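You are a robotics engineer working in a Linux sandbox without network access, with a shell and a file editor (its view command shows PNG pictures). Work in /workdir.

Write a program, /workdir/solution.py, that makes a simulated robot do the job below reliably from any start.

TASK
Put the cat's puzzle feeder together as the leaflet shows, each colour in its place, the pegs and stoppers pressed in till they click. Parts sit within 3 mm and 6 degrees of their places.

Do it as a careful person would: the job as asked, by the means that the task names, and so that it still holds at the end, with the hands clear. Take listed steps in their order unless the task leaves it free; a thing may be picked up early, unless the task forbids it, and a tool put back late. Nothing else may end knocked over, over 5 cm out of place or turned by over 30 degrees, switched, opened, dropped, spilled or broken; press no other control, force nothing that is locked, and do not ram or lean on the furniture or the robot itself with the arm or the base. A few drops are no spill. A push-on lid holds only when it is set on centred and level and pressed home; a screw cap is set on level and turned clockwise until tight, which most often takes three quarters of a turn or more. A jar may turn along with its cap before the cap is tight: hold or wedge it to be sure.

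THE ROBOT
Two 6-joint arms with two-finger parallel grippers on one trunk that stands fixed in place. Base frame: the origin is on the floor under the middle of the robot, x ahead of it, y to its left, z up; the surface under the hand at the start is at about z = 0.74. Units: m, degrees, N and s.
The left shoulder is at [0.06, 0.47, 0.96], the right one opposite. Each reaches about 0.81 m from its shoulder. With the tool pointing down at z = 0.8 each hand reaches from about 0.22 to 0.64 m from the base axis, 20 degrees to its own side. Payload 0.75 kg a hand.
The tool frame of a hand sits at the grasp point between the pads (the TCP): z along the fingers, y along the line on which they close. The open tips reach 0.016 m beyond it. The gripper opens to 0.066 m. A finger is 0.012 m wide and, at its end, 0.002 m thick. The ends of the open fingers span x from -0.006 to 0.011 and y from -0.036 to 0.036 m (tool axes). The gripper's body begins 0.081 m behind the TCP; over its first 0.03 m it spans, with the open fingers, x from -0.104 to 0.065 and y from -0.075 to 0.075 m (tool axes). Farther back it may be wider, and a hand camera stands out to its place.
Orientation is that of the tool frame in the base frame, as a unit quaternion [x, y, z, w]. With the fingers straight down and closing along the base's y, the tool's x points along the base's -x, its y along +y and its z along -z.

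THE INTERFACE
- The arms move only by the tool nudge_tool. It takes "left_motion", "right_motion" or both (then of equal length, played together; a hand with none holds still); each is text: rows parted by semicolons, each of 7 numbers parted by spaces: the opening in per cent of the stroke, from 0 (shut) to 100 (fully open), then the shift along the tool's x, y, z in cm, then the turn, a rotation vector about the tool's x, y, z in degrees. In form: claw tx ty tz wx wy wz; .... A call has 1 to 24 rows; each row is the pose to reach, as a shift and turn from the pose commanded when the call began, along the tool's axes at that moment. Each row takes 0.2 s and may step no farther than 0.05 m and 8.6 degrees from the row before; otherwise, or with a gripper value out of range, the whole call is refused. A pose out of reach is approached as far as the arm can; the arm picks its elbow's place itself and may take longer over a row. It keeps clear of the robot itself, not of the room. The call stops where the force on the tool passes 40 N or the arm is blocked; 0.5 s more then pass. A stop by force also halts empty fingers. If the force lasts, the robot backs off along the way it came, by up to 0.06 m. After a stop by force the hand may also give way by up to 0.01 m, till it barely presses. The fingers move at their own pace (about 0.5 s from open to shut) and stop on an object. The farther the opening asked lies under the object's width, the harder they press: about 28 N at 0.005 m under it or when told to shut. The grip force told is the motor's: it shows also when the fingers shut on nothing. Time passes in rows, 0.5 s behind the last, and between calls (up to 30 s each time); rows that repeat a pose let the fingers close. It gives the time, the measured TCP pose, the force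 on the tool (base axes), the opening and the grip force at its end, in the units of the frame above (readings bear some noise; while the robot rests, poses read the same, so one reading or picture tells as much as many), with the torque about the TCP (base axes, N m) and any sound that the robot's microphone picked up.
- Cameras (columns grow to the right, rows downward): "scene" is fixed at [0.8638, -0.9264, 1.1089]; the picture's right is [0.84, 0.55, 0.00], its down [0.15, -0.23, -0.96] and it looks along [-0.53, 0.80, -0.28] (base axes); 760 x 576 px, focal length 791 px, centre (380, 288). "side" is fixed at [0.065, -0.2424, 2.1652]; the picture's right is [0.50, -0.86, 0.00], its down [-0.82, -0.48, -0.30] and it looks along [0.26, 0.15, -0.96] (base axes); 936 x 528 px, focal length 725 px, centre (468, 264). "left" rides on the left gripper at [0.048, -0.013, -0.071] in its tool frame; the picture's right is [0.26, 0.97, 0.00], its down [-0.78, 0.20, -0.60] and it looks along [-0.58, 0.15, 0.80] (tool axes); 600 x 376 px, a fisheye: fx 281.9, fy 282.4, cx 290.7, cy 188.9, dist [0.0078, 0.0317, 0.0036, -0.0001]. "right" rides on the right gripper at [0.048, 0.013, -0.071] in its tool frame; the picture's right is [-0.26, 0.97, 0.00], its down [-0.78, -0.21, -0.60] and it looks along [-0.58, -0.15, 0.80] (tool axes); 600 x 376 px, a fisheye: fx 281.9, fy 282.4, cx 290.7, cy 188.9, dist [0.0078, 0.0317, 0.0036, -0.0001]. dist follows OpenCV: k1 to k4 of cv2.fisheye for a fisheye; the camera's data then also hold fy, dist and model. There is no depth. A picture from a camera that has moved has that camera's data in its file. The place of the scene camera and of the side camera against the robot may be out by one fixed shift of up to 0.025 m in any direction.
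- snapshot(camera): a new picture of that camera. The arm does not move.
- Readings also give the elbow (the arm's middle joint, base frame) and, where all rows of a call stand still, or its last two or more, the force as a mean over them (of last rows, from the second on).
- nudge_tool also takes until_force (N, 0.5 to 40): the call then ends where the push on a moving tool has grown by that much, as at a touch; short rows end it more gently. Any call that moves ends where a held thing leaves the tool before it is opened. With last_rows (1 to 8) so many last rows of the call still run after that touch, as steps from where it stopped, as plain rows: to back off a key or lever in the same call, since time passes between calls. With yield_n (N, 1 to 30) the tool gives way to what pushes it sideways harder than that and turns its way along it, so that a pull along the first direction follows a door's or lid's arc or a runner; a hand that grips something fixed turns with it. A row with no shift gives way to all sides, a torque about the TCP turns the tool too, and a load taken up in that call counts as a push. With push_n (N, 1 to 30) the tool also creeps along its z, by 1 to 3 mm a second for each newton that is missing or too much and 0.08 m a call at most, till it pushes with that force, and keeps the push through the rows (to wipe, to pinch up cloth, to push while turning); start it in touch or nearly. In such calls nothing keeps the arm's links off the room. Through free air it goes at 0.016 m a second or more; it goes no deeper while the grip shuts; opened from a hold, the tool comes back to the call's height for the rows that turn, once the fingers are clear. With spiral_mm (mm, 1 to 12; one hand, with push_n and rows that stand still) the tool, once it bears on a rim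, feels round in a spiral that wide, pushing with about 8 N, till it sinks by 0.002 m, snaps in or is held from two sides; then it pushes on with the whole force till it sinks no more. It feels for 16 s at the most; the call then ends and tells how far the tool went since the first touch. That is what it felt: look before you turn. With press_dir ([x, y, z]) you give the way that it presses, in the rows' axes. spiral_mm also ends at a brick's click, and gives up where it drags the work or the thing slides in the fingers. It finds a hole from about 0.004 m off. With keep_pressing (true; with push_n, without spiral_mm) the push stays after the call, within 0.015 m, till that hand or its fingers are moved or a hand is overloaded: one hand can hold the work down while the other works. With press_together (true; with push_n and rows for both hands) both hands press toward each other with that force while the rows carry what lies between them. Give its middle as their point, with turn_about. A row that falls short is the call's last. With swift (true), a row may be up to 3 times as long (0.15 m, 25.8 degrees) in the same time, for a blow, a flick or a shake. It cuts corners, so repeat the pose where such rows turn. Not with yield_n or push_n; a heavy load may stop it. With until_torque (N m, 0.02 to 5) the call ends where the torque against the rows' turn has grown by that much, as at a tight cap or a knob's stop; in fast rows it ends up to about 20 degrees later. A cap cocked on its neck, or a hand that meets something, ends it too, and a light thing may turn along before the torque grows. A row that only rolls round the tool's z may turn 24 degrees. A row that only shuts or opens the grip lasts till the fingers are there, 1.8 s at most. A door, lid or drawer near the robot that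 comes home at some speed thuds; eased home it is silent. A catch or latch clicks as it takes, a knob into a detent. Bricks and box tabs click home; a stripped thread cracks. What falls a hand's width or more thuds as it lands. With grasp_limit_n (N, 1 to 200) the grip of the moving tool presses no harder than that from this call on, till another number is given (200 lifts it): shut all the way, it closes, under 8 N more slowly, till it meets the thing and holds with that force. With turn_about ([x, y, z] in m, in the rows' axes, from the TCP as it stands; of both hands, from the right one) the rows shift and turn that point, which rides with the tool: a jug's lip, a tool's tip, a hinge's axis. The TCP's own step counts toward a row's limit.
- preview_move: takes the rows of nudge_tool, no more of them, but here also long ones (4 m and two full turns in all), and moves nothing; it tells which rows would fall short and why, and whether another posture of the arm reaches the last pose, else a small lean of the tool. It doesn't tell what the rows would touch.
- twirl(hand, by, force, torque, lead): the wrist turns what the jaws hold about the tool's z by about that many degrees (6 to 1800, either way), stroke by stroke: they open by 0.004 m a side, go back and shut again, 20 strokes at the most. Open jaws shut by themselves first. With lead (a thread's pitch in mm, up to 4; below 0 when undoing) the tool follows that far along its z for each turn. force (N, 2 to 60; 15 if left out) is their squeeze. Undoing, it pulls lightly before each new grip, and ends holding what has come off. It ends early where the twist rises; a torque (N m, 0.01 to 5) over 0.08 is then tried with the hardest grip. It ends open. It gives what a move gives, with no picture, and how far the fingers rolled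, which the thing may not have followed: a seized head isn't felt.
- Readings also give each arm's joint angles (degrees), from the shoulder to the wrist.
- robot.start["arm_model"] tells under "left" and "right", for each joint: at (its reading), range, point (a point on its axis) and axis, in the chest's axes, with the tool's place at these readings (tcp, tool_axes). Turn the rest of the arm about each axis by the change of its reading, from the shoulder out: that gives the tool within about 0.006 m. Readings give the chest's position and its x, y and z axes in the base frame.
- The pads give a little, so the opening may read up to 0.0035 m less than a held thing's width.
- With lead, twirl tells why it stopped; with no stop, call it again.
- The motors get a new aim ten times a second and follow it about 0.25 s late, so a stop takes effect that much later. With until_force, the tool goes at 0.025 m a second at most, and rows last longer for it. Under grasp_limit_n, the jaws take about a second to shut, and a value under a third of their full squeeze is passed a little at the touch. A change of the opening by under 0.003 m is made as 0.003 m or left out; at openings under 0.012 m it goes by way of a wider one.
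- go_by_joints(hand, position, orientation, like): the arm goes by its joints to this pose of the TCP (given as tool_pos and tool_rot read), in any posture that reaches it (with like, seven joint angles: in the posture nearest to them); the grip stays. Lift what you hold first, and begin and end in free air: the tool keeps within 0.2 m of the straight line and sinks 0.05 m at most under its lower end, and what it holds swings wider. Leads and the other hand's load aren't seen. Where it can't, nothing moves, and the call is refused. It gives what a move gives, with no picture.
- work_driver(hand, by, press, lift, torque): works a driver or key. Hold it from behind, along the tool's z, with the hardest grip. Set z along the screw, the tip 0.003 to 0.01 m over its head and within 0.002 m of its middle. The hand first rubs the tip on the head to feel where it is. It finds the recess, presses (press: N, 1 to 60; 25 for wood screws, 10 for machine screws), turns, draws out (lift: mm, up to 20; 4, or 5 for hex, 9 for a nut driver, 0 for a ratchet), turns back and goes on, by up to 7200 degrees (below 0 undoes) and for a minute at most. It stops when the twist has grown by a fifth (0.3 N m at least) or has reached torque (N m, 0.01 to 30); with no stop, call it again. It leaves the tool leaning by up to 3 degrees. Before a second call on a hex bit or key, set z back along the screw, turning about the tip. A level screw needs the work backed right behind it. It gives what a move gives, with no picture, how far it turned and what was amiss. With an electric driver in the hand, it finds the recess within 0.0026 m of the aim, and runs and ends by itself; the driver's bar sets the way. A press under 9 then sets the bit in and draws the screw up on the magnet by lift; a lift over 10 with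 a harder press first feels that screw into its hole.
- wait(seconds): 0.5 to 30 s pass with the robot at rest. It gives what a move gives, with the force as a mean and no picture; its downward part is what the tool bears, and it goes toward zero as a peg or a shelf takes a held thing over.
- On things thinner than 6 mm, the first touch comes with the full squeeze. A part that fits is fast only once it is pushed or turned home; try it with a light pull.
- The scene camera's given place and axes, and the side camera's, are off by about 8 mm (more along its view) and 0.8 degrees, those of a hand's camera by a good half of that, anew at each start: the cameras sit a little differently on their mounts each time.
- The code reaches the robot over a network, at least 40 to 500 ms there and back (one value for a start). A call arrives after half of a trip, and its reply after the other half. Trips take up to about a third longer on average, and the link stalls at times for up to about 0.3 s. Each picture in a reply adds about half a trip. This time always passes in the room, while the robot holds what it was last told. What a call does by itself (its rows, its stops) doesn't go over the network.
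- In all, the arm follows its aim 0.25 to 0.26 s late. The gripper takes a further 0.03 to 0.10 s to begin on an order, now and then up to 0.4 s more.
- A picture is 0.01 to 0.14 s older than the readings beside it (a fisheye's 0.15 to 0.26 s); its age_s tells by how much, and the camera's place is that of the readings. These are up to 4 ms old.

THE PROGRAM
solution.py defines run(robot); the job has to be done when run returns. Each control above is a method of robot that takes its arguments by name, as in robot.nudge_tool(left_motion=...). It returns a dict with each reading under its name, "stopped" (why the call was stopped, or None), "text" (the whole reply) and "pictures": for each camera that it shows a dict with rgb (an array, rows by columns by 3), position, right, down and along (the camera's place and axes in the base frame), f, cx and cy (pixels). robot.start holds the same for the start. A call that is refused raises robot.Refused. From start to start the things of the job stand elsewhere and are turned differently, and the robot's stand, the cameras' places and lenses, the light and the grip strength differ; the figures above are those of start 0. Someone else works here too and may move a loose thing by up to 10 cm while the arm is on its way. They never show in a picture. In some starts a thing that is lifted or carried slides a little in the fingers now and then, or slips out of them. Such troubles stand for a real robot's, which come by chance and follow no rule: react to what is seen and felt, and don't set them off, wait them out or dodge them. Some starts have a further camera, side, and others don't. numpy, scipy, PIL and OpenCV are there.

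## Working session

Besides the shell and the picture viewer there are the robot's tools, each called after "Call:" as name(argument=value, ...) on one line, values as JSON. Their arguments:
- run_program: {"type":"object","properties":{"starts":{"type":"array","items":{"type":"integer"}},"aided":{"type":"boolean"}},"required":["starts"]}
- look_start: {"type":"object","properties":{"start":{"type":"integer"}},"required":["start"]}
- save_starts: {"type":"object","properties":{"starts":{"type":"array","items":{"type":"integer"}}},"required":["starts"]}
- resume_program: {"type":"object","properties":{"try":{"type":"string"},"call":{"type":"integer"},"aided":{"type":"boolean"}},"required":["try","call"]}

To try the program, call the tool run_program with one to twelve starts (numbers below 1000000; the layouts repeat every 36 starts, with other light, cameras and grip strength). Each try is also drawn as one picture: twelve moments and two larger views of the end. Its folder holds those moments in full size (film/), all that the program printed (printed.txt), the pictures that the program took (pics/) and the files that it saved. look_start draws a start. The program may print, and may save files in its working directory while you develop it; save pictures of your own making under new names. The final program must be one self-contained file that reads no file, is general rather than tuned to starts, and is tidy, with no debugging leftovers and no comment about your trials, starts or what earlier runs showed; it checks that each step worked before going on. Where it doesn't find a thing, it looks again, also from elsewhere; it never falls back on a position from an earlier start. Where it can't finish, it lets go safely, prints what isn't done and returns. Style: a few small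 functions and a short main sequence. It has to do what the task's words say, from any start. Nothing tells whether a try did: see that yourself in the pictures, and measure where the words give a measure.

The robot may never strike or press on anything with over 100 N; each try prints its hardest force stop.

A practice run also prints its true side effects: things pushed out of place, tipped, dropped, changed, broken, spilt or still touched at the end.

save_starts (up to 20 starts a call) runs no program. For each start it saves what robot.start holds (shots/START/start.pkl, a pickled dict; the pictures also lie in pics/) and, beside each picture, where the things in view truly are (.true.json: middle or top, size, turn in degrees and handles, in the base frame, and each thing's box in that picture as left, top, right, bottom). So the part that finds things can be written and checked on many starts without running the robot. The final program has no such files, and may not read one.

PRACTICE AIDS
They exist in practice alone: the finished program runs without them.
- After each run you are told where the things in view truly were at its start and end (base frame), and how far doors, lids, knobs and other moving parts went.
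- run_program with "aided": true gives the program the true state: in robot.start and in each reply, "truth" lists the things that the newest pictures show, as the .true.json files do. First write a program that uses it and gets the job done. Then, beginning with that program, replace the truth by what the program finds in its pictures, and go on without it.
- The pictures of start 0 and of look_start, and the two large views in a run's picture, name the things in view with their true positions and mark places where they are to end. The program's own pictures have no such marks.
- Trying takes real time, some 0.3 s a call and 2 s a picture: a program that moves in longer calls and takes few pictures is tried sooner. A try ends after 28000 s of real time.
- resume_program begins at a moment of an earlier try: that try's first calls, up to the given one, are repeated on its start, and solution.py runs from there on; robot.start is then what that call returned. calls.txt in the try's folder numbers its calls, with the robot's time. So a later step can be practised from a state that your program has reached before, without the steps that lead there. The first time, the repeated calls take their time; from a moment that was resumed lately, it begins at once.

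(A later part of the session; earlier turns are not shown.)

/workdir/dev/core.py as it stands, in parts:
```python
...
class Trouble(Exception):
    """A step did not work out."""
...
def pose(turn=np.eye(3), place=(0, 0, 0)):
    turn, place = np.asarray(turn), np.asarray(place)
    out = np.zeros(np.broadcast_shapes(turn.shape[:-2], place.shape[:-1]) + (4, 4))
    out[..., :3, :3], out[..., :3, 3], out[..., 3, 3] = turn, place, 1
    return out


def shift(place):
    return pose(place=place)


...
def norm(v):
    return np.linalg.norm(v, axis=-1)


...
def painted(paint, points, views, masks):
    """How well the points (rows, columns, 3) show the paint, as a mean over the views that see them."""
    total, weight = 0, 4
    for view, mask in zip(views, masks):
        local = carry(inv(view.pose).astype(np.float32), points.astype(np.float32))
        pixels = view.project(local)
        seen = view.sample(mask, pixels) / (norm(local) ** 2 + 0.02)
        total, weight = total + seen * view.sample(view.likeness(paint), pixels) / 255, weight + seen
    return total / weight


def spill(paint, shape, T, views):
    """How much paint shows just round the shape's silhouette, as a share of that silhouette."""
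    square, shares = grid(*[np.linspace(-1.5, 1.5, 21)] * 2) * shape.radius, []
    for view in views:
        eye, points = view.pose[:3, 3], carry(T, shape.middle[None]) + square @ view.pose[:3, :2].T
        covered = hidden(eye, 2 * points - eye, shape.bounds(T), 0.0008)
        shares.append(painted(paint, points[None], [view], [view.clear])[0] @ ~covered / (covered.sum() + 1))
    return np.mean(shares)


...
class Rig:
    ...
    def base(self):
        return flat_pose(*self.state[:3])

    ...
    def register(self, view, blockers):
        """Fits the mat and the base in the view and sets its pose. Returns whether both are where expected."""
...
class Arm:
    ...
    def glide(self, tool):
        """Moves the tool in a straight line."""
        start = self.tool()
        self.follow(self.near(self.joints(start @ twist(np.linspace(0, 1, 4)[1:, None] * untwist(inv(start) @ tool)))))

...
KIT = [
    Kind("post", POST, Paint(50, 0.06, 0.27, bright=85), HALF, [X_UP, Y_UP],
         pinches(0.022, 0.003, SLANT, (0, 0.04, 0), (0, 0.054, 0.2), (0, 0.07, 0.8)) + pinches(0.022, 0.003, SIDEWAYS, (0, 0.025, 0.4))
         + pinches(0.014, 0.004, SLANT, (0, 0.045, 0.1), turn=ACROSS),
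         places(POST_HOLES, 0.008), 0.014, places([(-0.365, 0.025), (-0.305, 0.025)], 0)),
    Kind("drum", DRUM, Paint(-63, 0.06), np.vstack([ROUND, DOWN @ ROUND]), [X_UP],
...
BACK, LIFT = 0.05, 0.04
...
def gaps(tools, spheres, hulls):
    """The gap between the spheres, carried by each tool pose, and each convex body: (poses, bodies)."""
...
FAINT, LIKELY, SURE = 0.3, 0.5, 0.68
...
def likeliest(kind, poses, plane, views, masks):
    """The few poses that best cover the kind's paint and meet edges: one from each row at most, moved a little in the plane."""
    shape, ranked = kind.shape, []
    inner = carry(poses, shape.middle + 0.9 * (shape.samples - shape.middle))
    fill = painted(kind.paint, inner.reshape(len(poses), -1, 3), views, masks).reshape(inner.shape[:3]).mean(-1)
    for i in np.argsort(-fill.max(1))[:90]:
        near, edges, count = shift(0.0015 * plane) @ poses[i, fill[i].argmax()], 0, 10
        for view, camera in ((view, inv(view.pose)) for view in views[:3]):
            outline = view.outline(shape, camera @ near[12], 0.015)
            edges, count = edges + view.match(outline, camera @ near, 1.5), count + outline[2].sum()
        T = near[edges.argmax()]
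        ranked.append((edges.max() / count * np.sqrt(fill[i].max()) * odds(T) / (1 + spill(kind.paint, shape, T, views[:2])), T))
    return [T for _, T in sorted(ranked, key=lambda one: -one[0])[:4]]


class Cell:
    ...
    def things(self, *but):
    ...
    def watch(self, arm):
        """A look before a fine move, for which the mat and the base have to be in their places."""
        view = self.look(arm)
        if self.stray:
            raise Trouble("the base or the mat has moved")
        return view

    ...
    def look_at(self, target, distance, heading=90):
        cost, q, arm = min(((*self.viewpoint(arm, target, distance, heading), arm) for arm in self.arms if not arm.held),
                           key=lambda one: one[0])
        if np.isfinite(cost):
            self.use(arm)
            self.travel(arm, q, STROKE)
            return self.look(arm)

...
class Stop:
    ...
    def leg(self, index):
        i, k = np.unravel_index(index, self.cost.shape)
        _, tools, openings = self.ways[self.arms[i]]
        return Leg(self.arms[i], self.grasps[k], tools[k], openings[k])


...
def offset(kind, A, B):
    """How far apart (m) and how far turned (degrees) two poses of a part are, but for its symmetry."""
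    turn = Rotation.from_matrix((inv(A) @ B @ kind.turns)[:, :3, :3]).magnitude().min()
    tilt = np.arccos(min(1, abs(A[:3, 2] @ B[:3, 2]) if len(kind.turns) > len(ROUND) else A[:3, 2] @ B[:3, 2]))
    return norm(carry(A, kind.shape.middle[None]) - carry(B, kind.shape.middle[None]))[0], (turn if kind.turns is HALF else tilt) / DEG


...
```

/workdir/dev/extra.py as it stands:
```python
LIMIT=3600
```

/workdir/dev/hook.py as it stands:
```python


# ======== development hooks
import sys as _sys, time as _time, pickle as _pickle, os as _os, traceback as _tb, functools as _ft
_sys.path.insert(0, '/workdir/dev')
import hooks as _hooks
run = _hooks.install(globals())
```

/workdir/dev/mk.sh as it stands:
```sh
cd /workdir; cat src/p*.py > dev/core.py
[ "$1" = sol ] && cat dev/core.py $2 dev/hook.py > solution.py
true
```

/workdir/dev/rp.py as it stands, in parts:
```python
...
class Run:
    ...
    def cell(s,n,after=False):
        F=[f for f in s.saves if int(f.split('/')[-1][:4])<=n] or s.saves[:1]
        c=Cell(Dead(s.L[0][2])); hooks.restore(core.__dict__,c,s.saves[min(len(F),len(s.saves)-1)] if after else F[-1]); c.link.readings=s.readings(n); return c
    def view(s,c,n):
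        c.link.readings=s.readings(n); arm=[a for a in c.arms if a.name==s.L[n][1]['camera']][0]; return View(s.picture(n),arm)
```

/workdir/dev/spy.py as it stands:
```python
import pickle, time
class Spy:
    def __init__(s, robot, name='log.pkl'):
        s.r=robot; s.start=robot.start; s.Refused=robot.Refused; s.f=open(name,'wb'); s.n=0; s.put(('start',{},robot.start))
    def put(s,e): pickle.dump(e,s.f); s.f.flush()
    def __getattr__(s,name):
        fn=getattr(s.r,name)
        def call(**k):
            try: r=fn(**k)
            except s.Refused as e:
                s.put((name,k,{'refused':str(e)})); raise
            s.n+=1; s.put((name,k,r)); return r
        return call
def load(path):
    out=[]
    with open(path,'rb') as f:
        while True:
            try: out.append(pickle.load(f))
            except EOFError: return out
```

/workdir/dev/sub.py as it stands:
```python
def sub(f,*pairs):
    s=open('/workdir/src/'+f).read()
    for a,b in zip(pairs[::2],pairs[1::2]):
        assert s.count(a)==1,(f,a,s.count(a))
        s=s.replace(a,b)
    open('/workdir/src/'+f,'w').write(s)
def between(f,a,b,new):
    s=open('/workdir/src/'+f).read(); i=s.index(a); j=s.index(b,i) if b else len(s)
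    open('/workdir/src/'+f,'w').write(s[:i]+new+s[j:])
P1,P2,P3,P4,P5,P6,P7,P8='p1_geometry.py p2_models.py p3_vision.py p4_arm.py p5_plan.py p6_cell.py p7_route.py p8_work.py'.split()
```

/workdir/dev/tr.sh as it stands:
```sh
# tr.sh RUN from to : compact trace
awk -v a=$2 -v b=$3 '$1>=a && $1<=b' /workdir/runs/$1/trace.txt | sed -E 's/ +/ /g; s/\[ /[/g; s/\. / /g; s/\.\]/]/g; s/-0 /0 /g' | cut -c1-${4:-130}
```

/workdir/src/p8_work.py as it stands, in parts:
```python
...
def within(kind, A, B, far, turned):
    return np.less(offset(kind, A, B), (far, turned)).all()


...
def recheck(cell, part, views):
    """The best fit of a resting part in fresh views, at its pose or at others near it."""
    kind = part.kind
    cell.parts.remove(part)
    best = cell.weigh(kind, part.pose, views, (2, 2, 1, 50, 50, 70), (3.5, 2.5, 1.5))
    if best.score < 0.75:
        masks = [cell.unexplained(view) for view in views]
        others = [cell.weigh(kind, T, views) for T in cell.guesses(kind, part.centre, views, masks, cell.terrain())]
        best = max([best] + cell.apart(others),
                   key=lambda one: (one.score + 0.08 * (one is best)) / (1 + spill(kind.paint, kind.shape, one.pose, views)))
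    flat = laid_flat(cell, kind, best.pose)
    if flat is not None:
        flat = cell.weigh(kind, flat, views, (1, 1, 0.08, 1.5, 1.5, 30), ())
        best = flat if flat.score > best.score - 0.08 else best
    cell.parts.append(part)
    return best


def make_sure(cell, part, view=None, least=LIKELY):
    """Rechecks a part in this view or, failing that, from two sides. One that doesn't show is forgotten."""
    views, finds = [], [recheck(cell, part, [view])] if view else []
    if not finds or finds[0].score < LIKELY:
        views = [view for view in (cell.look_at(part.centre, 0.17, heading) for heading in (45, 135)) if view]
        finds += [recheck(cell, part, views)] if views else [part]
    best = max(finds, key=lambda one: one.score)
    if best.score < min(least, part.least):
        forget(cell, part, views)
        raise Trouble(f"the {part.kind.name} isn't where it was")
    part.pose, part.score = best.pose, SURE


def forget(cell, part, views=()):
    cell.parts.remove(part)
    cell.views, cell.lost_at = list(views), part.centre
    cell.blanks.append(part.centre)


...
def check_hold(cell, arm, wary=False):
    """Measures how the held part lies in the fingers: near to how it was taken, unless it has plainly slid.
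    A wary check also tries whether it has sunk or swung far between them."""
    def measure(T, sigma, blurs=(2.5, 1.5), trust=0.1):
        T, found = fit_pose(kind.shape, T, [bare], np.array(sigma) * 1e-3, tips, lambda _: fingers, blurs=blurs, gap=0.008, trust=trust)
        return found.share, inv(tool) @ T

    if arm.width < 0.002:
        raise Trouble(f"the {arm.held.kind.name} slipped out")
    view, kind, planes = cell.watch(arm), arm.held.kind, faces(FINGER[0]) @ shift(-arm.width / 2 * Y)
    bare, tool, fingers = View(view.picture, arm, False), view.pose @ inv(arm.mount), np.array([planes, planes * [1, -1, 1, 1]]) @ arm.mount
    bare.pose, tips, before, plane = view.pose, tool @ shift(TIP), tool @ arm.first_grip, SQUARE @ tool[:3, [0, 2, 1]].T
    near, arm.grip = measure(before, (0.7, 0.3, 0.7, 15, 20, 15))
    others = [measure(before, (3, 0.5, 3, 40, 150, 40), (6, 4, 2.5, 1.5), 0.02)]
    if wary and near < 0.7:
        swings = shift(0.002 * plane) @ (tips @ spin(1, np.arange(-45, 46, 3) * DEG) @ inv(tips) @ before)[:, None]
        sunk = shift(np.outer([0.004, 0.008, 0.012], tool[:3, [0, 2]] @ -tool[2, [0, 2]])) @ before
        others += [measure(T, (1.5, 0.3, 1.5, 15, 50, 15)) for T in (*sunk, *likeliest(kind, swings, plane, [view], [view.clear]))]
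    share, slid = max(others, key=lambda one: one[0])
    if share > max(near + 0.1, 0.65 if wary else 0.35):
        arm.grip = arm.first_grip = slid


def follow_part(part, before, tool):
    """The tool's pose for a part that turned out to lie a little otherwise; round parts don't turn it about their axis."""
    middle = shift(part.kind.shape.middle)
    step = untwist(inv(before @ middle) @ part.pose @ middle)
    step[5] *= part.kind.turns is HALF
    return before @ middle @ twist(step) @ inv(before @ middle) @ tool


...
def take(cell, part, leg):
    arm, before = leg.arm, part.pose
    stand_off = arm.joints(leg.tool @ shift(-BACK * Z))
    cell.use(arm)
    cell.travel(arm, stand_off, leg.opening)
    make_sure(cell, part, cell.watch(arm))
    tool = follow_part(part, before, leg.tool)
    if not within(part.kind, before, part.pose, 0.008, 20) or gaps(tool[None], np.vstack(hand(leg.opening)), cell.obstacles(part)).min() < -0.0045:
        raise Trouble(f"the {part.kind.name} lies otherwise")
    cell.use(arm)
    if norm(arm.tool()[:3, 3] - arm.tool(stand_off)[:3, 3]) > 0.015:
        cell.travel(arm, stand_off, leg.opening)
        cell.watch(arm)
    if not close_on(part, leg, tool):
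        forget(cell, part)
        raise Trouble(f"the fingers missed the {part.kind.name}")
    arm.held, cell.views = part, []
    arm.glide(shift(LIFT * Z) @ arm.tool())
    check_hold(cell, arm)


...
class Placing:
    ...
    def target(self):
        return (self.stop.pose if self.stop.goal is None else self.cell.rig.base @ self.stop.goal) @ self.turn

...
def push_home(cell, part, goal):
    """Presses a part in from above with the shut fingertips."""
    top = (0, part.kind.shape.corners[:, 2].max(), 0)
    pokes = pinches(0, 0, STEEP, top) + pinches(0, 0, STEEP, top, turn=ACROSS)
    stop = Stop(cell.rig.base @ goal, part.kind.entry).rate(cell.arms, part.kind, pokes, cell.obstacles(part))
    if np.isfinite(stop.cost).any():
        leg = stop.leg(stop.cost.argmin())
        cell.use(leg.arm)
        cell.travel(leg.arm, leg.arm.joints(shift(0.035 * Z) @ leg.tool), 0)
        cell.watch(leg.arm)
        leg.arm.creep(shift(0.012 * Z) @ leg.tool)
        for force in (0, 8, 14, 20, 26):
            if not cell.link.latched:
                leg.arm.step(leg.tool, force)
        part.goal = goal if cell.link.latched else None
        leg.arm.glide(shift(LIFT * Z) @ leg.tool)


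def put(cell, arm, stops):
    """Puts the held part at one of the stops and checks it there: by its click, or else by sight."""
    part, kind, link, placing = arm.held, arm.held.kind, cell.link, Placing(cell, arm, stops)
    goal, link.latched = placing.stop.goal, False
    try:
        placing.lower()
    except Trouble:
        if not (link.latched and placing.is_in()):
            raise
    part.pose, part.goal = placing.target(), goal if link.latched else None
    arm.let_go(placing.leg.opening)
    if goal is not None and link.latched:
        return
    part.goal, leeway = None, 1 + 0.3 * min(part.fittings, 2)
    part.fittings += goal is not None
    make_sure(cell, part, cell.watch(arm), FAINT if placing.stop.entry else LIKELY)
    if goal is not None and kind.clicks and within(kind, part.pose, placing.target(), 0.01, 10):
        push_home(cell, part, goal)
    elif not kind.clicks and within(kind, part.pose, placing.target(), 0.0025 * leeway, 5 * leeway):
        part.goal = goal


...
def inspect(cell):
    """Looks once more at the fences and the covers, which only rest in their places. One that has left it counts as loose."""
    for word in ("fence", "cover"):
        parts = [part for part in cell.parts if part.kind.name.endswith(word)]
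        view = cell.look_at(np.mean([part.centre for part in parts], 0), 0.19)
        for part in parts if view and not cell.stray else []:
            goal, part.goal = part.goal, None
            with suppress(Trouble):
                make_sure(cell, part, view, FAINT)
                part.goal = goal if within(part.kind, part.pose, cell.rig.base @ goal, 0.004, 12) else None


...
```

```bash
cd /workdir/dev; export OMP_NUM_THREADS=1 OPENBLAS_NUM_THREADS=1; cat > e.py <<'E'
from sub import *
sub(P3,'def spill(paint, shape, T, views):','def spill(paint, shape, T, views, masks):',
'''    for view in views:
        eye, points = view.pose[:3, 3]''','''    for view, mask in zip(views, masks):
        eye, points = view.pose[:3, 3]''',
'[view], [view.clear])[0] @ ~covered','[view], [mask])[0] @ ~covered')
sub(P6,'spill(kind.paint, shape, T, views[:2])','spill(kind.paint, shape, T, views[:2], masks)')
sub(P8,'spill(kind.paint, kind.shape, one.pose, views)','spill(kind.paint, kind.shape, one.pose, views, masks)')
between(P8,'def make_sure(','def forget(','''def make_sure(cell, part, view=None, least=LIKELY, leeway=1):
    """Rechecks a part in this view and, if it shows faintly or elsewhere there, from two more sides.
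    Returns whether it lies as expected. One that doesn't show is forgotten."""
    def expected(find):
        return within(part.kind, part.pose, find.pose, 0.0025 * leeway, 5 * leeway)

    views, finds = [], [recheck(cell, part, [view])] if view else []
    if not (finds and finds[0].score > LIKELY and expected(finds[0])):
        views = [view for view in (cell.look_at(part.centre, 0.17, heading) for heading in (45, 135)) if view]
        finds += [recheck(cell, part, views)] if views else []
    best = max(finds, key=lambda one: one.score + 0.15 * (expected(one) and one.score > least), default=part)
    if best.score < min(least, part.least):
        forget(cell, part, views)
        raise Trouble(f"the {part.kind.name} isn't where it was")
    in_place, part.pose, part.score = expected(best), best.pose, SURE
    return in_place


''')
sub(P8,'''    make_sure(cell, part, cell.watch(arm))
    tool = follow_part(part, before, leg.tool)
    if not within(part.kind, before, part.pose, 0.008, 20) or gaps(''','''    in_place = make_sure(cell, part, cell.watch(arm), leeway=3.5)
    tool = follow_part(part, before, leg.tool)
    if not in_place or gaps(''',
'''    part.goal, leeway = None, 1 + 0.3 * min(part.fittings, 2)
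    part.fittings += goal is not None
    make_sure(cell, part, cell.watch(arm), FAINT if placing.stop.entry else LIKELY)
    if goal is not None and kind.clicks and within(kind, part.pose, placing.target(), 0.01, 10):
        push_home(cell, part, goal)
    elif not kind.clicks and within(kind, part.pose, placing.target(), 0.0025 * leeway, 5 * leeway):
        part.goal = goal
''','''    part.goal, leeway = None, 4 if goal is None or kind.clicks else 1 + 0.3 * min(part.fittings, 2)
    part.fittings += goal is not None
    if make_sure(cell, part, cell.watch(arm), FAINT if placing.stop.entry else LIKELY, leeway) and goal is not None:
        part.goal = goal if not kind.clicks or push_home(cell, part, goal) else None
''',
'''        part.goal = goal if cell.link.latched else None
        leg.arm.glide(shift(LIFT * Z) @ leg.tool)
''','''        leg.arm.glide(shift(LIFT * Z) @ leg.tool)
    return cell.link.latched
''',
'"""Presses a part in from above with the shut fingertips."""','"""Presses a part in from above with the shut fingertips. Returns whether it has clicked."""',
'''                make_sure(cell, part, view, FAINT)
                part.goal = goal if within(part.kind, part.pose, cell.rig.base @ goal, 0.004, 12) else None
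''','''                part.goal = goal if make_sure(cell, part, view, FAINT, 2) else None
''',
'''    others = [measure(before, (3, 0.5, 3, 40, 150, 40), (6, 4, 2.5, 1.5), 0.02)]
    if wary and near < 0.7:
''','''    share, slid = measure(before, (3, 0.5, 3, 40, 150, 40), (6, 4, 2.5, 1.5), 0.02)
    if near < 0.7 and wary or near < 0.5 and kind.shape.radius > 0.035:
''',
'''        others += [measure(T, (1.5, 0.3, 1.5, 15, 50, 15)) for T in (*sunk, *likeliest(kind, swings, plane, [view], [view.clear]))]
    share, slid = max(others, key=lambda one: one[0])
''','''        far = [measure(T, (1.5, 0.3, 1.5, 15, 50, 15)) for T in (*sunk, *likeliest(kind, swings, plane, [view], [view.clear]))]
        share, slid = max([(share, slid)] + [one for one in far if one[0] > 0.65], key=lambda one: one[0])
''',
'A wary check also tries whether it has sunk or swung far between them.','A wary check, or a poor match of a long part, also tries whether it has sunk or swung far between them.')
E
python e.py; sh mk.sh; sed -n '/^def put/,/^def recover/p;/^def inspect/,/^def clear_hands/p' ../src/p8_work.py; grep -n "make_sure\|recheck" dry.py fake.py hooks.py | cut -c1-200
```

```text
def put(cell, arm, stops):
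    """Puts the held part at one of the stops and checks it there: by its click, or else by sight."""
    part, kind, link, placing = arm.held, arm.held.kind, cell.link, Placing(cell, arm, stops)
    goal, link.latched = placing.stop.goal, False
    try:
        placing.lower()
    except Trouble:
        if not (link.latched and placing.is_in()):
            raise
    part.pose, part.goal = placing.target(), goal if link.latched else None
    arm.let_go(placing.leg.opening)
    if goal is not None and link.latched:
        return
    part.goal, leeway = None, 4 if goal is None or kind.clicks else 1 + 0.3 * min(part.fittings, 2)
    part.fittings += goal is not None
    if make_sure(cell, part, cell.watch(arm), FAINT if placing.stop.entry else LIKELY, leeway) and goal is not None:
        part.goal = goal if not kind.clicks or push_home(cell, part, goal) else None


def recover(cell):
def inspect(cell):
    """Looks once more at the fences and the covers, which only rest in their places. One that has left it counts as loose."""
    for word in ("fence", "cover"):
        parts = [part for part in cell.parts if part.kind.name.endswith(word)]
        view = cell.look_at(np.mean([part.centre for part in parts], 0), 0.19)
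        for part in parts if view and not cell.stray else []:
            goal, part.goal = part.goal, None
            with suppress(Trouble):
                part.goal = goal if make_sure(cell, part, view, FAINT, 2) else None


def clear_hands(cell):
dry.py:44:core.recheck=lambda c,p,v:Part(p.kind,p.pose,score=.9)
hooks.py:75:    wrap(G,'recheck',before=lambda c,p,v:p.pose,after=lambda b,T,c,p,views:(log('  recheck %.2f'%b.score,np.array(G['offset'](p.kind,T,b.pose))*[1e3,1]),shot('check',views[-1],[(p.kind.sha
```

```bash
cd /workdir/dev; export OMP_NUM_THREADS=1 OPENBLAS_NUM_THREADS=1; cat > e.py <<'E'
from sub import *
sub(P8,'least=LIKELY, leeway=1):','least=LIKELY, leeway=(0.008, 20)):',
'find.pose, 0.0025 * leeway, 5 * leeway)','find.pose, *leeway)',
'cell.watch(arm), leeway=3.5)','cell.watch(arm))',
'''    part.goal, leeway = None, 4 if goal is None or kind.clicks else 1 + 0.3 * min(part.fittings, 2)
    part.fittings += goal is not None
''','''    leeway = (1, 180) if goal is None else (0.01, 10) if kind.clicks else np.array([0.0025, 5]) * (1 + 0.3 * min(part.fittings, 2))
    part.goal, part.fittings = None, part.fittings + (goal is not None)
''','FAINT, 2) else','FAINT, (0.004, 12)) else')
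E
python e.py; sh mk.sh; cat > d2.py <<'E'
from rp import *
def test(name,n,kindname,gi,after=False):
    R=Run(name); c=R.cell(n,after); kind=[k for k in KIT if k.name==kindname][0]
    sn=max(s for s in R.snaps if s<=n); 
    for a in c.arms: a.held=None
    for s in [s for s in R.snaps if n-30<s<=n]:
        v=R.view(c,s); ok=c.rig.register(v,c.things())
    part=min((p for p in c.parts if p.kind is kind and (p.goal is None or after)),key=lambda p:norm(p.centre-(c.rig.base@kind.goals[gi])[:3,3]))
    part.goal=None; part.pose=c.rig.base@kind.goals[gi]
    b=recheck(c,part,[v]); print(name,n,ok,'%.2f'%b.score,(np.array(offset(kind,part.pose,b.pose))*[1e3,1]).round(1))
test('021_start339',902,'fence',2); test('021_start339',1252,'fence',1,True) ; test('021_start339',1254,'fence',1,True)
E
python d2.py;  timeout 500 python dry.py 006_start37 | tail -3
```

```text
021_start339 902 True 0.67 [0.7 0.5]
021_start339 1252 True 0.34 [ 15.8 108.3]
021_start339 1254 True 0.76 [0.1 0.1]
po po dr st st ta ta ta sh sh sh fe fe fe we we we re ye bl ok | calls 780 troubles 0 real 59 cpu 60 MB 207
```

```bash
cd /workdir/dev; echo "LIMIT=4500" > extra.py; sh mk.sh sol dev/extra.py; mkdir -p src022; cp ../src/* src022/; df -h /workdir | tail -1
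```

```text
/dev/vda        252G   11G   71G  13% /
```

Call:
run_program(starts=[360,362,363,368,376,382,390,375,374,395])

```text
start 360: the program ran to its end; ended at 1170 s after 850 calls; force stops 0; side effects: none; picture: runs/022_start360/film.png
truly, at the start (base frame, m): puzzle feeder base middle [0.445, -0.056, 0.763], turned -89.0 degrees; wavy fence middle [0.365, -0.302, 0.771], turned -89.0 degrees; wavy fence middle [0.365, -0.348, 0.771], turned -89.0 degrees; wavy fence middle [0.366, -0.394, 0.771], turned -89.0 degrees; treat well middle [0.472, 0.359, 0.767], turned -180.0 degrees; treat well middle [0.293, 0.17, 0.767], turned -148.0 degrees; treat well middle [0.298, 0.313, 0.767], turned -101.0 degrees; knob cover middle [0.568, 0.159, 0.766], turned 62.0 degrees; knob cover middle [0.388, 0.236, 0.766], turned 161.0 degrees; knob cover middle [0.591, 0.343, 0.761], turned -99.0 degrees; forked post middle [0.464, 0.309, 0.794], turned -89.0 degrees; forked post middle [0.465, 0.249, 0.794], turned -89.0 degrees; treat drum middle [0.574, 0.247, 0.771], turned 170.0 degrees; tall peg middle [0.484, -0.464, 0.761], turned -92.0 degrees; short peg middle [0.367, -0.573, 0.749], turned 75.0 degrees; tall peg middle [0.293, -0.287, 0.761], turned 58.0 degrees
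truly, at the end (base frame, m): puzzle feeder base middle [0.445, -0.056, 0.763], turned -89.0 degrees; wavy fence middle [0.395, -0.152, 0.779], turned -89.0 degrees; wavy fence middle [0.396, -0.189, 0.779], turned -89.0 degrees; wavy fence middle [0.394, -0.113, 0.779], turned 91.0 degrees; treat well middle [0.391, 0.006, 0.775], turned -19.0 degrees; treat well middle [0.391, -0.054, 0.775], turned -44.0 degrees; treat well middle [0.389, 0.068, 0.775], turned -78.0 degrees; knob cover middle [0.389, 0.069, 0.797], turned -68.0 degrees; knob cover middle [0.39, 0.007, 0.797], turned -84.0 degrees; knob cover middle [0.391, -0.054, 0.797], turned 154.0 degrees; forked post middle [0.505, -0.04, 0.802], turned -89.0 degrees; forked post middle [0.503, 0.079, 0.802], turned 91.0 degrees; treat drum middle [0.504, 0.019, 0.824], turned 91.0 degrees; tall peg middle [0.516, -0.1, 0.793], turned -100.0 degrees; short peg middle [0.47, -0.101, 0.782], turned 85.0 degrees; tall peg middle [0.518, -0.188, 0.794], turned -93.0 degrees
po po dr st st ta ta ta sh sh sh fe fe fe we we we re ye bl ok | calls 850 troubles 2 real 2340 cpu 111 MB 326

start 362: the program ran to its end; ended at 1348 s after 755 calls; force stops 3, the hardest at 46 N; side effects: none; picture: runs/022_start362/film.png
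truly, at the start (base frame, m): puzzle feeder base middle [0.417, -0.108, 0.763], turned -90.0 degrees; wavy fence middle [0.33, -0.351, 0.771], turned -90.0 degrees; wavy fence middle [0.33, -0.397, 0.771], turned -90.0 degrees; wavy fence middle [0.329, -0.443, 0.771], turned -90.0 degrees; treat well middle [0.275, 0.286, 0.767], turned -167.0 degrees; treat well middle [0.269, 0.11, 0.767], turned -16.0 degrees; treat well middle [0.265, -0.082, 0.767], turned 77.0 degrees; knob cover middle [0.394, 0.182, 0.766], turned 83.0 degrees; knob cover middle [0.375, 0.095, 0.766], turned 72.0 degrees; knob cover middle [0.445, 0.327, 0.76], turned 46.0 degrees; forked post middle [0.445, 0.257, 0.794], turned -90.0 degrees; forked post middle [0.445, 0.197, 0.794], turned -90.0 degrees; treat drum middle [0.52, 0.201, 0.777], turned -90.0 degrees; tall peg middle [0.5, -0.539, 0.757], turned -118.0 degrees; short peg middle [0.41, -0.436, 0.761], turned -17.0 degrees; tall peg middle [0.268, -0.453, 0.761], turned -12.0 degrees
truly, at the end (base frame, m): puzzle feeder base middle [0.418, -0.108, 0.763], turned -90.0 degrees; wavy fence middle [0.365, -0.202, 0.779], turned -90.0 degrees; wavy fence middle [0.365, -0.239, 0.779], turned -90.0 degrees; wavy fence middle [0.365, -0.164, 0.779], turned -90.0 degrees; treat well middle [0.364, -0.104, 0.775], turned -59.0 degrees; treat well middle [0.364, -0.043, 0.775], turned 59.0 degrees; treat well middle [0.365, 0.018, 0.775], turned 1.0 degrees; knob cover middle [0.365, 0.019, 0.797], turned 146.0 degrees; knob cover middle [0.364, -0.043, 0.797], turned 111.0 degrees; knob cover middle [0.363, -0.104, 0.797], turned -127.0 degrees; forked post middle [0.478, -0.093, 0.802], turned -90.0 degrees; forked post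 middle [0.479, 0.027, 0.802], turned 89.0 degrees; treat drum middle [0.478, -0.034, 0.824], turned -91.0 degrees; tall peg middle [0.487, -0.153, 0.794], turned -49.0 degrees; short peg middle [0.441, -0.153, 0.783], turned 123.0 degrees; tall peg middle [0.441, -0.197, 0.793], turned 145.0 degrees
po po dr st st ta ta ta sh sh sh fe fe fe we we we re ye bl ok | calls 754 troubles 3 real 2689 cpu 187 MB 270

start 363: the program ran to its end; ended at 1218 s after 872 calls; force stops 0; side effects: none; picture: runs/022_start363/film.png
truly, at the start (base frame, m): puzzle feeder base middle [0.456, 0.028, 0.763], turned -89.0 degrees; wavy fence middle [0.373, -0.217, 0.771], turned -89.0 degrees; wavy fence middle [0.374, -0.263, 0.771], turned -89.0 degrees; wavy fence middle [0.374, -0.309, 0.771], turned -89.0 degrees; treat well middle [0.483, 0.458, 0.764], turned 7.0 degrees; treat well middle [0.323, 0.322, 0.767], turned -89.0 degrees; treat well middle [0.323, 0.242, 0.767], turned -89.0 degrees; knob cover middle [0.404, 0.42, 0.766], turned -16.0 degrees; knob cover middle [0.385, 0.32, 0.766], turned -4.0 degrees; knob cover middle [0.31, 0.4, 0.766], turned 14.0 degrees; forked post middle [0.477, 0.394, 0.794], turned -89.0 degrees; forked post middle [0.478, 0.334, 0.794], turned -89.0 degrees; treat drum middle [0.552, 0.339, 0.777], turned -89.0 degrees; tall peg middle [0.302, -0.311, 0.761], turned 155.0 degrees; short peg middle [0.473, -0.165, 0.761], turned 128.0 degrees; tall peg middle [0.518, -0.175, 0.761], turned -85.0 degrees
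truly, at the end (base frame, m): puzzle feeder base middle [0.456, 0.028, 0.763], turned -89.0 degrees; wavy fence middle [0.405, -0.067, 0.779], turned 90.0 degrees; wavy fence middle [0.405, -0.105, 0.779], turned -89.0 degrees; wavy fence middle [0.404, -0.028, 0.779], turned 91.0 degrees; treat well middle [0.401, 0.153, 0.775], turned 2.0 degrees; treat well middle [0.4, 0.092, 0.775], turned 14.0 degrees; treat well middle [0.401, 0.031, 0.775], turned 113.0 degrees; knob cover middle [0.401, 0.154, 0.797], turned -63.0 degrees; knob cover middle [0.4, 0.092, 0.797], turned 109.0 degrees; knob cover middle [0.401, 0.031, 0.797], turned 119.0 degrees; forked post middle [0.514, 0.164, 0.802], turned 91.0 degrees; forked post middle [0.515, 0.044, 0.802], turned 90.0 degrees; treat drum middle [0.515, 0.103, 0.824], turned 90.0 degrees; tall peg middle [0.527, -0.104, 0.794], turned -100.0 degrees; short peg middle [0.481, -0.105, 0.783], turned -114.0 degrees; tall peg middle [0.48, -0.061, 0.794], turned -113.0 degrees
po po dr st st ta ta ta sh sh sh fe fe fe we we we re ye bl ok | calls 872 troubles 5 real 2363 cpu 143 MB 288

start 368: the program ran to its end; ended at 1133 s after 746 calls; force stops 0; side effects: none; picture: runs/022_start368/film.png
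truly, at the start (base frame, m): puzzle feeder base middle [0.502, 0.008, 0.763], turned -90.0 degrees; wavy fence middle [0.415, -0.235, 0.771], turned -90.0 degrees; wavy fence middle [0.414, -0.281, 0.771], turned -90.0 degrees; wavy fence middle [0.414, -0.327, 0.771], turned -90.0 degrees; treat well middle [0.378, 0.421, 0.767], turned -168.0 degrees; treat well middle [0.374, 0.304, 0.767], turned -90.0 degrees; treat well middle [0.613, 0.423, 0.767], turned 51.0 degrees; knob cover middle [0.452, 0.444, 0.76], turned -58.0 degrees; knob cover middle [0.352, 0.171, 0.766], turned -89.0 degrees; knob cover middle [0.533, 0.444, 0.76], turned -19.0 degrees; forked post middle [0.53, 0.373, 0.794], turned -90.0 degrees; forked post middle [0.529, 0.313, 0.794], turned -90.0 degrees; treat drum middle [0.653, 0.324, 0.769], turned 27.0 degrees; tall peg middle [0.63, -0.287, 0.761], turned 6.0 degrees; short peg middle [0.629, -0.202, 0.761], turned -6.0 degrees; tall peg middle [0.374, -0.122, 0.761], turned -14.0 degrees
truly, at the end (base frame, m): puzzle feeder base middle [0.502, 0.008, 0.763], turned -91.0 degrees; wavy fence middle [0.448, -0.124, 0.779], turned 89.0 degrees; wavy fence middle [0.448, -0.086, 0.779], turned 89.0 degrees; wavy fence middle [0.449, -0.048, 0.779], turned 89.0 degrees; treat well middle [0.448, 0.134, 0.775], turned -79.0 degrees; treat well middle [0.448, 0.011, 0.775], turned 42.0 degrees; treat well middle [0.448, 0.073, 0.775], turned -87.0 degrees; knob cover middle [0.447, 0.134, 0.797], turned 108.0 degrees; knob cover middle [0.448, 0.072, 0.797], turned -27.0 degrees; knob cover middle [0.449, 0.011, 0.797], turned 161.0 degrees; forked post middle [0.562, 0.022, 0.802], turned -91.0 degrees; forked post middle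 [0.563, 0.143, 0.802], turned -91.0 degrees; treat drum middle [0.563, 0.081, 0.824], turned -90.0 degrees; tall peg middle [0.525, -0.081, 0.794], turned 168.0 degrees; short peg middle [0.524, -0.126, 0.783], turned -34.0 degrees; tall peg middle [0.57, -0.126, 0.793], turned 165.0 degrees
po po dr st st ta ta ta sh sh sh fe fe fe we we we re ye bl ok | calls 746 troubles 0 real 2272 cpu 139 MB 300

start 376: the program ran to its end; ended at 1032 s after 739 calls; force stops 0; side effects: none; picture: runs/022_start376/film.png
truly, at the start (base frame, m): puzzle feeder base middle [0.455, -0.062, 0.763], turned -90.0 degrees; wavy fence middle [0.368, -0.305, 0.771], turned -90.0 degrees; wavy fence middle [0.368, -0.351, 0.771], turned -90.0 degrees; wavy fence middle [0.368, -0.397, 0.771], turned -90.0 degrees; treat well middle [0.345, 0.354, 0.767], turned 94.0 degrees; treat well middle [0.326, 0.234, 0.767], turned -90.0 degrees; treat well middle [0.326, 0.154, 0.767], turned -90.0 degrees; knob cover middle [0.415, 0.265, 0.766], turned -16.0 degrees; knob cover middle [0.401, 0.154, 0.766], turned -90.0 degrees; knob cover middle [0.481, 0.374, 0.76], turned 13.0 degrees; forked post middle [0.482, 0.303, 0.794], turned -90.0 degrees; forked post middle [0.481, 0.243, 0.794], turned -90.0 degrees; treat drum middle [0.606, 0.329, 0.769], turned -27.0 degrees; tall peg middle [0.3, -0.302, 0.761], turned 40.0 degrees; short peg middle [0.477, -0.47, 0.761], turned 49.0 degrees; tall peg middle [0.39, -0.519, 0.749], turned -68.0 degrees
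truly, at the end (base frame, m): puzzle feeder base middle [0.455, -0.062, 0.763], turned -90.0 degrees; wavy fence middle [0.402, -0.156, 0.779], turned -90.0 degrees; wavy fence middle [0.402, -0.193, 0.779], turned -90.0 degrees; wavy fence middle [0.403, -0.118, 0.779], turned -90.0 degrees; treat well middle [0.401, -0.059, 0.775], turned -163.0 degrees; treat well middle [0.402, 0.063, 0.775], turned 17.0 degrees; treat well middle [0.401, 0.003, 0.775], turned 108.0 degrees; knob cover middle [0.401, 0.063, 0.797], turned 133.0 degrees; knob cover middle [0.401, 0.003, 0.797], turned -31.0 degrees; knob cover middle [0.4, -0.059, 0.797], turned -171.0 degrees; forked post middle [0.515, -0.047, 0.802], turned -90.0 degrees; forked post middle [0.515, 0.073, 0.802], turned -90.0 degrees; treat drum middle [0.515, 0.012, 0.824], turned -90.0 degrees; tall peg middle [0.478, -0.151, 0.794], turned 154.0 degrees; short peg middle [0.478, -0.107, 0.783], turned 151.0 degrees; tall peg middle [0.524, -0.195, 0.794], turned 55.0 degrees
po po dr st st ta ta ta sh sh sh fe fe fe we we we re ye bl ok | calls 739 troubles 2 real 2197 cpu 86 MB 272

start 382: the program ran to its end; ended at 2511 s after 1274 calls; force stops 0; side effects: none; picture: runs/022_start382/film.png
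truly, at the start (base frame, m): puzzle feeder base middle [0.462, -0.099, 0.763], turned 80.0 degrees; wavy fence middle [0.37, -0.304, 0.771], turned -90.0 degrees; wavy fence middle [0.37, -0.35, 0.771], turned -90.0 degrees; wavy fence middle [0.37, -0.396, 0.771], turned -90.0 degrees; treat well middle [0.325, 0.315, 0.767], turned -90.0 degrees; treat well middle [0.325, 0.235, 0.767], turned -90.0 degrees; treat well middle [0.325, 0.155, 0.767], turned -90.0 degrees; knob cover middle [0.4, 0.235, 0.766], turned -90.0 degrees; knob cover middle [0.388, 0.172, 0.766], turned -179.0 degrees; knob cover middle [0.434, 0.352, 0.766], turned -8.0 degrees; forked post middle [0.48, 0.305, 0.794], turned -90.0 degrees; forked post middle [0.48, 0.245, 0.794], turned -90.0 degrees; treat drum middle [0.601, 0.332, 0.77], turned 11.0 degrees; tall peg middle [0.288, -0.044, 0.761], turned -49.0 degrees; short peg middle [0.591, -0.417, 0.761], turned -123.0 degrees; tall peg middle [0.451, -0.317, 0.761], turned -1.0 degrees
truly, at the end (base frame, m): puzzle feeder base middle [0.462, -0.099, 0.763], turned 80.0 degrees; wavy fence middle [0.37, -0.304, 0.771], turned -90.0 degrees; wavy fence middle [0.37, -0.35, 0.771], turned -90.0 degrees; wavy fence middle [0.37, -0.396, 0.771], turned -90.0 degrees; treat well middle [0.325, 0.315, 0.767], turned -90.0 degrees; treat well middle [0.325, 0.235, 0.767], turned -90.0 degrees; treat well middle [0.325, 0.155, 0.767], turned -90.0 degrees; knob cover middle [0.4, 0.235, 0.766], turned -90.0 degrees; knob cover middle [0.388, 0.172, 0.766], turned -179.0 degrees; knob cover middle [0.434, 0.352, 0.766], turned -8.0 degrees; forked post middle [0.401, -0.104, 0.802], turned -100.0 degrees; forked post middle [0.38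, -0.222, 0.802], turned 80.0 degrees; treat drum middle [0.39, -0.164, 0.824], turned -100.0 degrees; tall peg middle [0.288, -0.044, 0.761], turned -49.0 degrees; short peg middle [0.591, -0.417, 0.761], turned -123.0 degrees; tall peg middle [0.451, -0.317, 0.761], turned -1.0 degrees
OUT
po po dr st | calls 1274 troubles 13 real 4502 cpu 498 MB 392

start 390: the program ran to its end; ended at 1340 s after 785 calls; force stops 0; side effects: none; picture: runs/022_start390/film.png
truly, at the start (base frame, m): puzzle feeder base middle [0.515, 0.0, 0.763], turned -91.0 degrees; wavy fence middle [0.428, -0.243, 0.771], turned -91.0 degrees; wavy fence middle [0.427, -0.289, 0.771], turned -91.0 degrees; wavy fence middle [0.427, -0.335, 0.771], turned -91.0 degrees; treat well middle [0.384, 0.395, 0.767], turned -24.0 degrees; treat well middle [0.387, 0.296, 0.767], turned -91.0 degrees; treat well middle [0.387, 0.216, 0.767], turned -91.0 degrees; knob cover middle [0.469, 0.288, 0.766], turned -68.0 degrees; knob cover middle [0.462, 0.216, 0.766], turned -91.0 degrees; knob cover middle [0.483, 0.363, 0.766], turned 1.0 degrees; forked post middle [0.543, 0.365, 0.794], turned -91.0 degrees; forked post middle [0.543, 0.305, 0.794], turned -91.0 degrees; treat drum middle [0.724, 0.243, 0.759], turned 26.0 degrees; tall peg middle [0.574, -0.195, 0.761], turned -119.0 degrees; short peg middle [0.644, -0.29, 0.761], turned -40.0 degrees; tall peg middle [0.384, -0.058, 0.761], turned -51.0 degrees
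truly, at the end (base frame, m): puzzle feeder base middle [0.515, 0.0, 0.763], turned -91.0 degrees; wavy fence middle [0.462, -0.093, 0.779], turned 89.0 degrees; wavy fence middle [0.461, -0.132, 0.779], turned 89.0 degrees; wavy fence middle [0.462, -0.056, 0.779], turned 89.0 degrees; treat well middle [0.462, 0.126, 0.775], turned 110.0 degrees; treat well middle [0.461, 0.064, 0.775], turned 26.0 degrees; treat well middle [0.46, 0.004, 0.775], turned 110.0 degrees; knob cover middle [0.461, 0.126, 0.797], turned 112.0 degrees; knob cover middle [0.461, 0.065, 0.797], turned 115.0 degrees; knob cover middle [0.461, 0.004, 0.797], turned -92.0 degrees; forked post middle [0.576, 0.135, 0.802], turned -91.0 degrees; forked post middle [0.575, 0.015, 0.802], turned -91.0 degrees; treat drum middle [0.576, 0.074, 0.824], turned -90.0 degrees; tall peg middle [0.538, -0.089, 0.794], turned -145.0 degrees; short peg middle [0.538, -0.133, 0.783], turned -102.0 degrees; tall peg middle [0.584, -0.134, 0.793], turned -92.0 degrees
po po dr st st ta ta ta sh sh sh fe fe fe we we we re ye bl ok | calls 785 troubles 3 real 2575 cpu 151 MB 284

start 375: the program ran to its end; ended at 1755 s after 1010 calls; force stops 0; side effects: none; picture: runs/022_start375/film.png
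truly, at the start (base frame, m): puzzle feeder base middle [0.507, -0.034, 0.763], turned 73.0 degrees; wavy fence middle [0.42, -0.254, 0.771], turned -90.0 degrees; wavy fence middle [0.42, -0.3, 0.771], turned -90.0 degrees; wavy fence middle [0.42, -0.346, 0.771], turned -90.0 degrees; treat well middle [0.375, 0.365, 0.767], turned -90.0 degrees; treat well middle [0.357, 0.297, 0.767], turned -52.0 degrees; treat well middle [0.355, 0.202, 0.767], turned -141.0 degrees; knob cover middle [0.439, 0.274, 0.766], turned -72.0 degrees; knob cover middle [0.45, 0.205, 0.766], turned -90.0 degrees; knob cover middle [0.464, 0.428, 0.76], turned -126.0 degrees; forked post middle [0.53, 0.355, 0.794], turned -90.0 degrees; forked post middle [0.53, 0.295, 0.794], turned -90.0 degrees; treat drum middle [0.594, 0.391, 0.771], turned -85.0 degrees; tall peg middle [0.348, -0.271, 0.761], turned -63.0 degrees; short peg middle [0.433, -0.444, 0.749], turned -94.0 degrees; tall peg middle [0.631, -0.342, 0.761], turned 160.0 degrees
truly, at the end (base frame, m): puzzle feeder base middle [0.507, -0.034, 0.763], turned 73.0 degrees; wavy fence middle [0.595, 0.077, 0.779], turned 73.0 degrees; wavy fence middle [0.584, 0.041, 0.779], turned 73.0 degrees; wavy fence middle [0.573, 0.005, 0.779], turned -107.0 degrees; treat well middle [0.522, -0.169, 0.775], turned -140.0 degrees; treat well middle [0.539, -0.111, 0.775], turned -92.0 degrees; treat well middle [0.557, -0.053, 0.775], turned -141.0 degrees; knob cover middle [0.522, -0.169, 0.797], turned -125.0 degrees; knob cover middle [0.538, -0.111, 0.797], turned -122.0 degrees; knob cover middle [0.557, -0.053, 0.797], turned 142.0 degrees; forked post middle [0.445, -0.03, 0.802], turned -107.0 degrees; forked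 post middle [0.41, -0.145, 0.802], turned -107.0 degrees; treat drum middle [0.427, -0.089, 0.824], turned -107.0 degrees; tall peg middle [0.51, 0.058, 0.793], turned 53.0 degrees; short peg middle [0.466, 0.072, 0.783], turned 8.0 degrees; tall peg middle [0.453, 0.03, 0.794], turned 168.0 degrees
po po dr st st ta ta ta sh sh sh fe fe fe we we we re ye bl ok | calls 1010 troubles 0 real 3319 cpu 159 MB 274

start 374: the program ran to its end; ended at 1081 s after 776 calls; force stops 0; side effects: none; picture: runs/022_start374/film.png
truly, at the start (base frame, m): puzzle feeder base middle [0.44, -0.093, 0.763], turned -89.0 degrees; wavy fence middle [0.358, -0.338, 0.771], turned -89.0 degrees; wavy fence middle [0.358, -0.384, 0.771], turned -89.0 degrees; wavy fence middle [0.359, -0.43, 0.771], turned -89.0 degrees; treat well middle [0.306, 0.28, 0.767], turned -89.0 degrees; treat well middle [0.307, 0.2, 0.767], turned -89.0 degrees; treat well middle [0.307, 0.134, 0.767], turned -13.0 degrees; knob cover middle [0.382, 0.201, 0.766], turned -89.0 degrees; knob cover middle [0.382, 0.121, 0.766], turned -89.0 degrees; knob cover middle [0.405, 0.27, 0.766], turned 100.0 degrees; forked post middle [0.461, 0.272, 0.794], turned -89.0 degrees; forked post middle [0.461, 0.212, 0.794], turned -89.0 degrees; treat drum middle [0.568, 0.225, 0.772], turned -142.0 degrees; tall peg middle [0.345, -0.276, 0.761], turned 75.0 degrees; short peg middle [0.304, -0.14, 0.761], turned 26.0 degrees; tall peg middle [0.583, -0.373, 0.761], turned 120.0 degrees
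truly, at the end (base frame, m): puzzle feeder base middle [0.44, -0.093, 0.763], turned -89.0 degrees; wavy fence middle [0.389, -0.187, 0.779], turned -89.0 degrees; wavy fence middle [0.39, -0.226, 0.779], turned -90.0 degrees; wavy fence middle [0.388, -0.15, 0.779], turned -89.0 degrees; treat well middle [0.385, -0.09, 0.775], turned -8.0 degrees; treat well middle [0.385, -0.03, 0.775], turned 20.0 degrees; treat well middle [0.384, 0.032, 0.775], turned 122.0 degrees; knob cover middle [0.385, 0.031, 0.797], turned 60.0 degrees; knob cover middle [0.386, -0.03, 0.797], turned 94.0 degrees; knob cover middle [0.384, -0.09, 0.797], turned -60.0 degrees; forked post middle [0.498, 0.042, 0.802], turned -89.0 degrees; forked post middle [0.5, -0.078, 0.802], turned -89.0 degrees; treat drum middle [0.5, -0.018, 0.824], turned 91.0 degrees; tall peg middle [0.465, -0.182, 0.794], turned 160.0 degrees; short peg middle [0.511, -0.181, 0.783], turned 114.0 degrees; tall peg middle [0.51, -0.138, 0.794], turned -78.0 degrees
po po dr st st ta ta ta sh sh sh fe fe fe we we we re ye bl ok | calls 776 troubles 2 real 2224 cpu 84 MB 271

start 395: the program ran to its end; ended at 1911 s after 1439 calls; force stops 0; side effects: puzzle post0 is still touched; picture: runs/022_start395/film.png
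truly, at the start (base frame, m): puzzle feeder base middle [0.49, 0.099, 0.763], turned 179.0 degrees; wavy fence middle [0.404, -0.221, 0.771], turned -90.0 degrees; wavy fence middle [0.404, -0.267, 0.771], turned -90.0 degrees; wavy fence middle [0.403, -0.313, 0.771], turned -90.0 degrees; treat well middle [0.363, 0.421, 0.767], turned -60.0 degrees; treat well middle [0.552, 0.452, 0.763], turned -129.0 degrees; treat well middle [0.361, 0.238, 0.767], turned -90.0 degrees; knob cover middle [0.436, 0.317, 0.766], turned -90.0 degrees; knob cover middle [0.436, 0.237, 0.766], turned -90.0 degrees; knob cover middle [0.471, 0.458, 0.76], turned 170.0 degrees; forked post middle [0.517, 0.387, 0.794], turned -90.0 degrees; forked post middle [0.516, 0.327, 0.794], turned -90.0 degrees; treat drum middle [0.627, 0.289, 0.771], turned 95.0 degrees; tall peg middle [0.479, -0.065, 0.761], turned 104.0 degrees; short peg middle [0.609, -0.299, 0.761], turned -165.0 degrees; tall peg middle [0.35, -0.382, 0.761], turned 26.0 degrees
truly, at the end (base frame, m): puzzle feeder base middle [0.491, 0.099, 0.763], turned 179.0 degrees; wavy fence middle [0.404, -0.222, 0.771], turned -90.0 degrees; wavy fence middle [0.404, -0.268, 0.771], turned -90.0 degrees; wavy fence middle [0.404, -0.314, 0.771], turned -90.0 degrees; treat well middle [0.364, 0.421, 0.767], turned -60.0 degrees; treat well middle [0.552, 0.456, 0.762], turned -127.0 degrees; treat well middle [0.362, 0.238, 0.767], turned -90.0 degrees; knob cover middle [0.437, 0.317, 0.766], turned -90.0 degrees; knob cover middle [0.437, 0.237, 0.766], turned -90.0 degrees; knob cover middle [0.469, 0.465, 0.757], turned 175.0 degrees; forked post middle [0.526, 0.387, 0.826], turned -90.0 degrees; forked post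 middle [0.508, 0.46, 0.755], turned -90.0 degrees; treat drum middle [0.628, 0.289, 0.771], turned 95.0 degrees; tall peg middle [0.48, -0.065, 0.761], turned 104.0 degrees; short peg middle [0.609, -0.299, 0.761], turned -165.0 degrees; tall peg middle [0.35, -0.383, 0.761], turned 26.0 degrees
Stopped: the post won't go in. Not done: post, drum, stopper, tall peg, short peg, fence, well, red cover, yellow cover, blue cover
OUT
 | calls 1439 troubles 18 real 4500 cpu 114 MB 279
```

```bash
cd /workdir/dev; for s in 360 362 363 368 376 382 390 375 374 395; do echo "$s: snaps $(grep -c 'heard: snap' ../runs/022_start$s/trace.txt) pops $(grep -c 'pop' ../runs/022_start$s/trace.txt) $(grep 'TROUBLE\|STRAY\|CRASH\|HOOK' ../runs/022_start$s/trace.txt | sed -E 's/ +/ /g; s/TROUBLE //; s/the //g' | cut -c1-44 | tr '\n' ';')"; done
```

```text
360: snaps 8 pops 0  77 well isn't where it was; 189 stopped in row 5 (left hand): held thin;
362: snaps 8 pops 0  450 stopped in row 1 (right hand): force on; 461 stopped in row 1 (right hand): force on; 472 stopped in row 1 (right hand): force on;
363: snaps 8 pops 0  199 stopped in row 5 (left hand): held thin; 369 fingers missed tall peg; 385 stopped in row 4 (right hand): held thi; 468 look [207. 41.] [233. 121.] STRAY base ; 468 base or mat has moved; 707 well isn't where it was;
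368: snaps 8 pops 0 
376: snaps 8 pops 0  380 look [196. 46.] [228. 132.] STRAY base ; 380 base or mat has moved; 391 look [214. 36.] [269. 116.] STRAY base ; 391 base or mat has moved;
382: snaps 1 pops 0  338 no stopper was found; 417 no stopper was found; 494 no stopper was found; 567 no stopper was found; 642 no stopper was found; 715 no stopper was found; 789 no stopper was found; 864 no stopper was found; 938 no stopper was found;1016 no stopper was found;1091 no stopper was found;1166 no stopper was found;1241 no stopper was found;
390: snaps 8 pops 0  275 tall peg lies otherwise; 281 tall peg lies otherwise; 484 fingers missed short peg;
375: snaps 8 pops 0 
374: snaps 8 pops 0  181 stopper lies otherwise; 639 stopped in row 7 (left hand): held thin;
395: snaps 0 pops 0  140 post won't go in; 249 post won't go in; 301 fingers missed post; 313 post isn't where it was; 406 post won't go in; 535 post lies otherwise; 642 post lies otherwise; 726 post won't go in; 835 post won't go in; 943 post won't go in;1051 post won't go in;1159 post won't go in;1267 post won't go in;1303 post isn't where it was;1315 post isn't where it was;1328 fingers missed post;1336 post isn't where it was;1432 post won't go in;
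```

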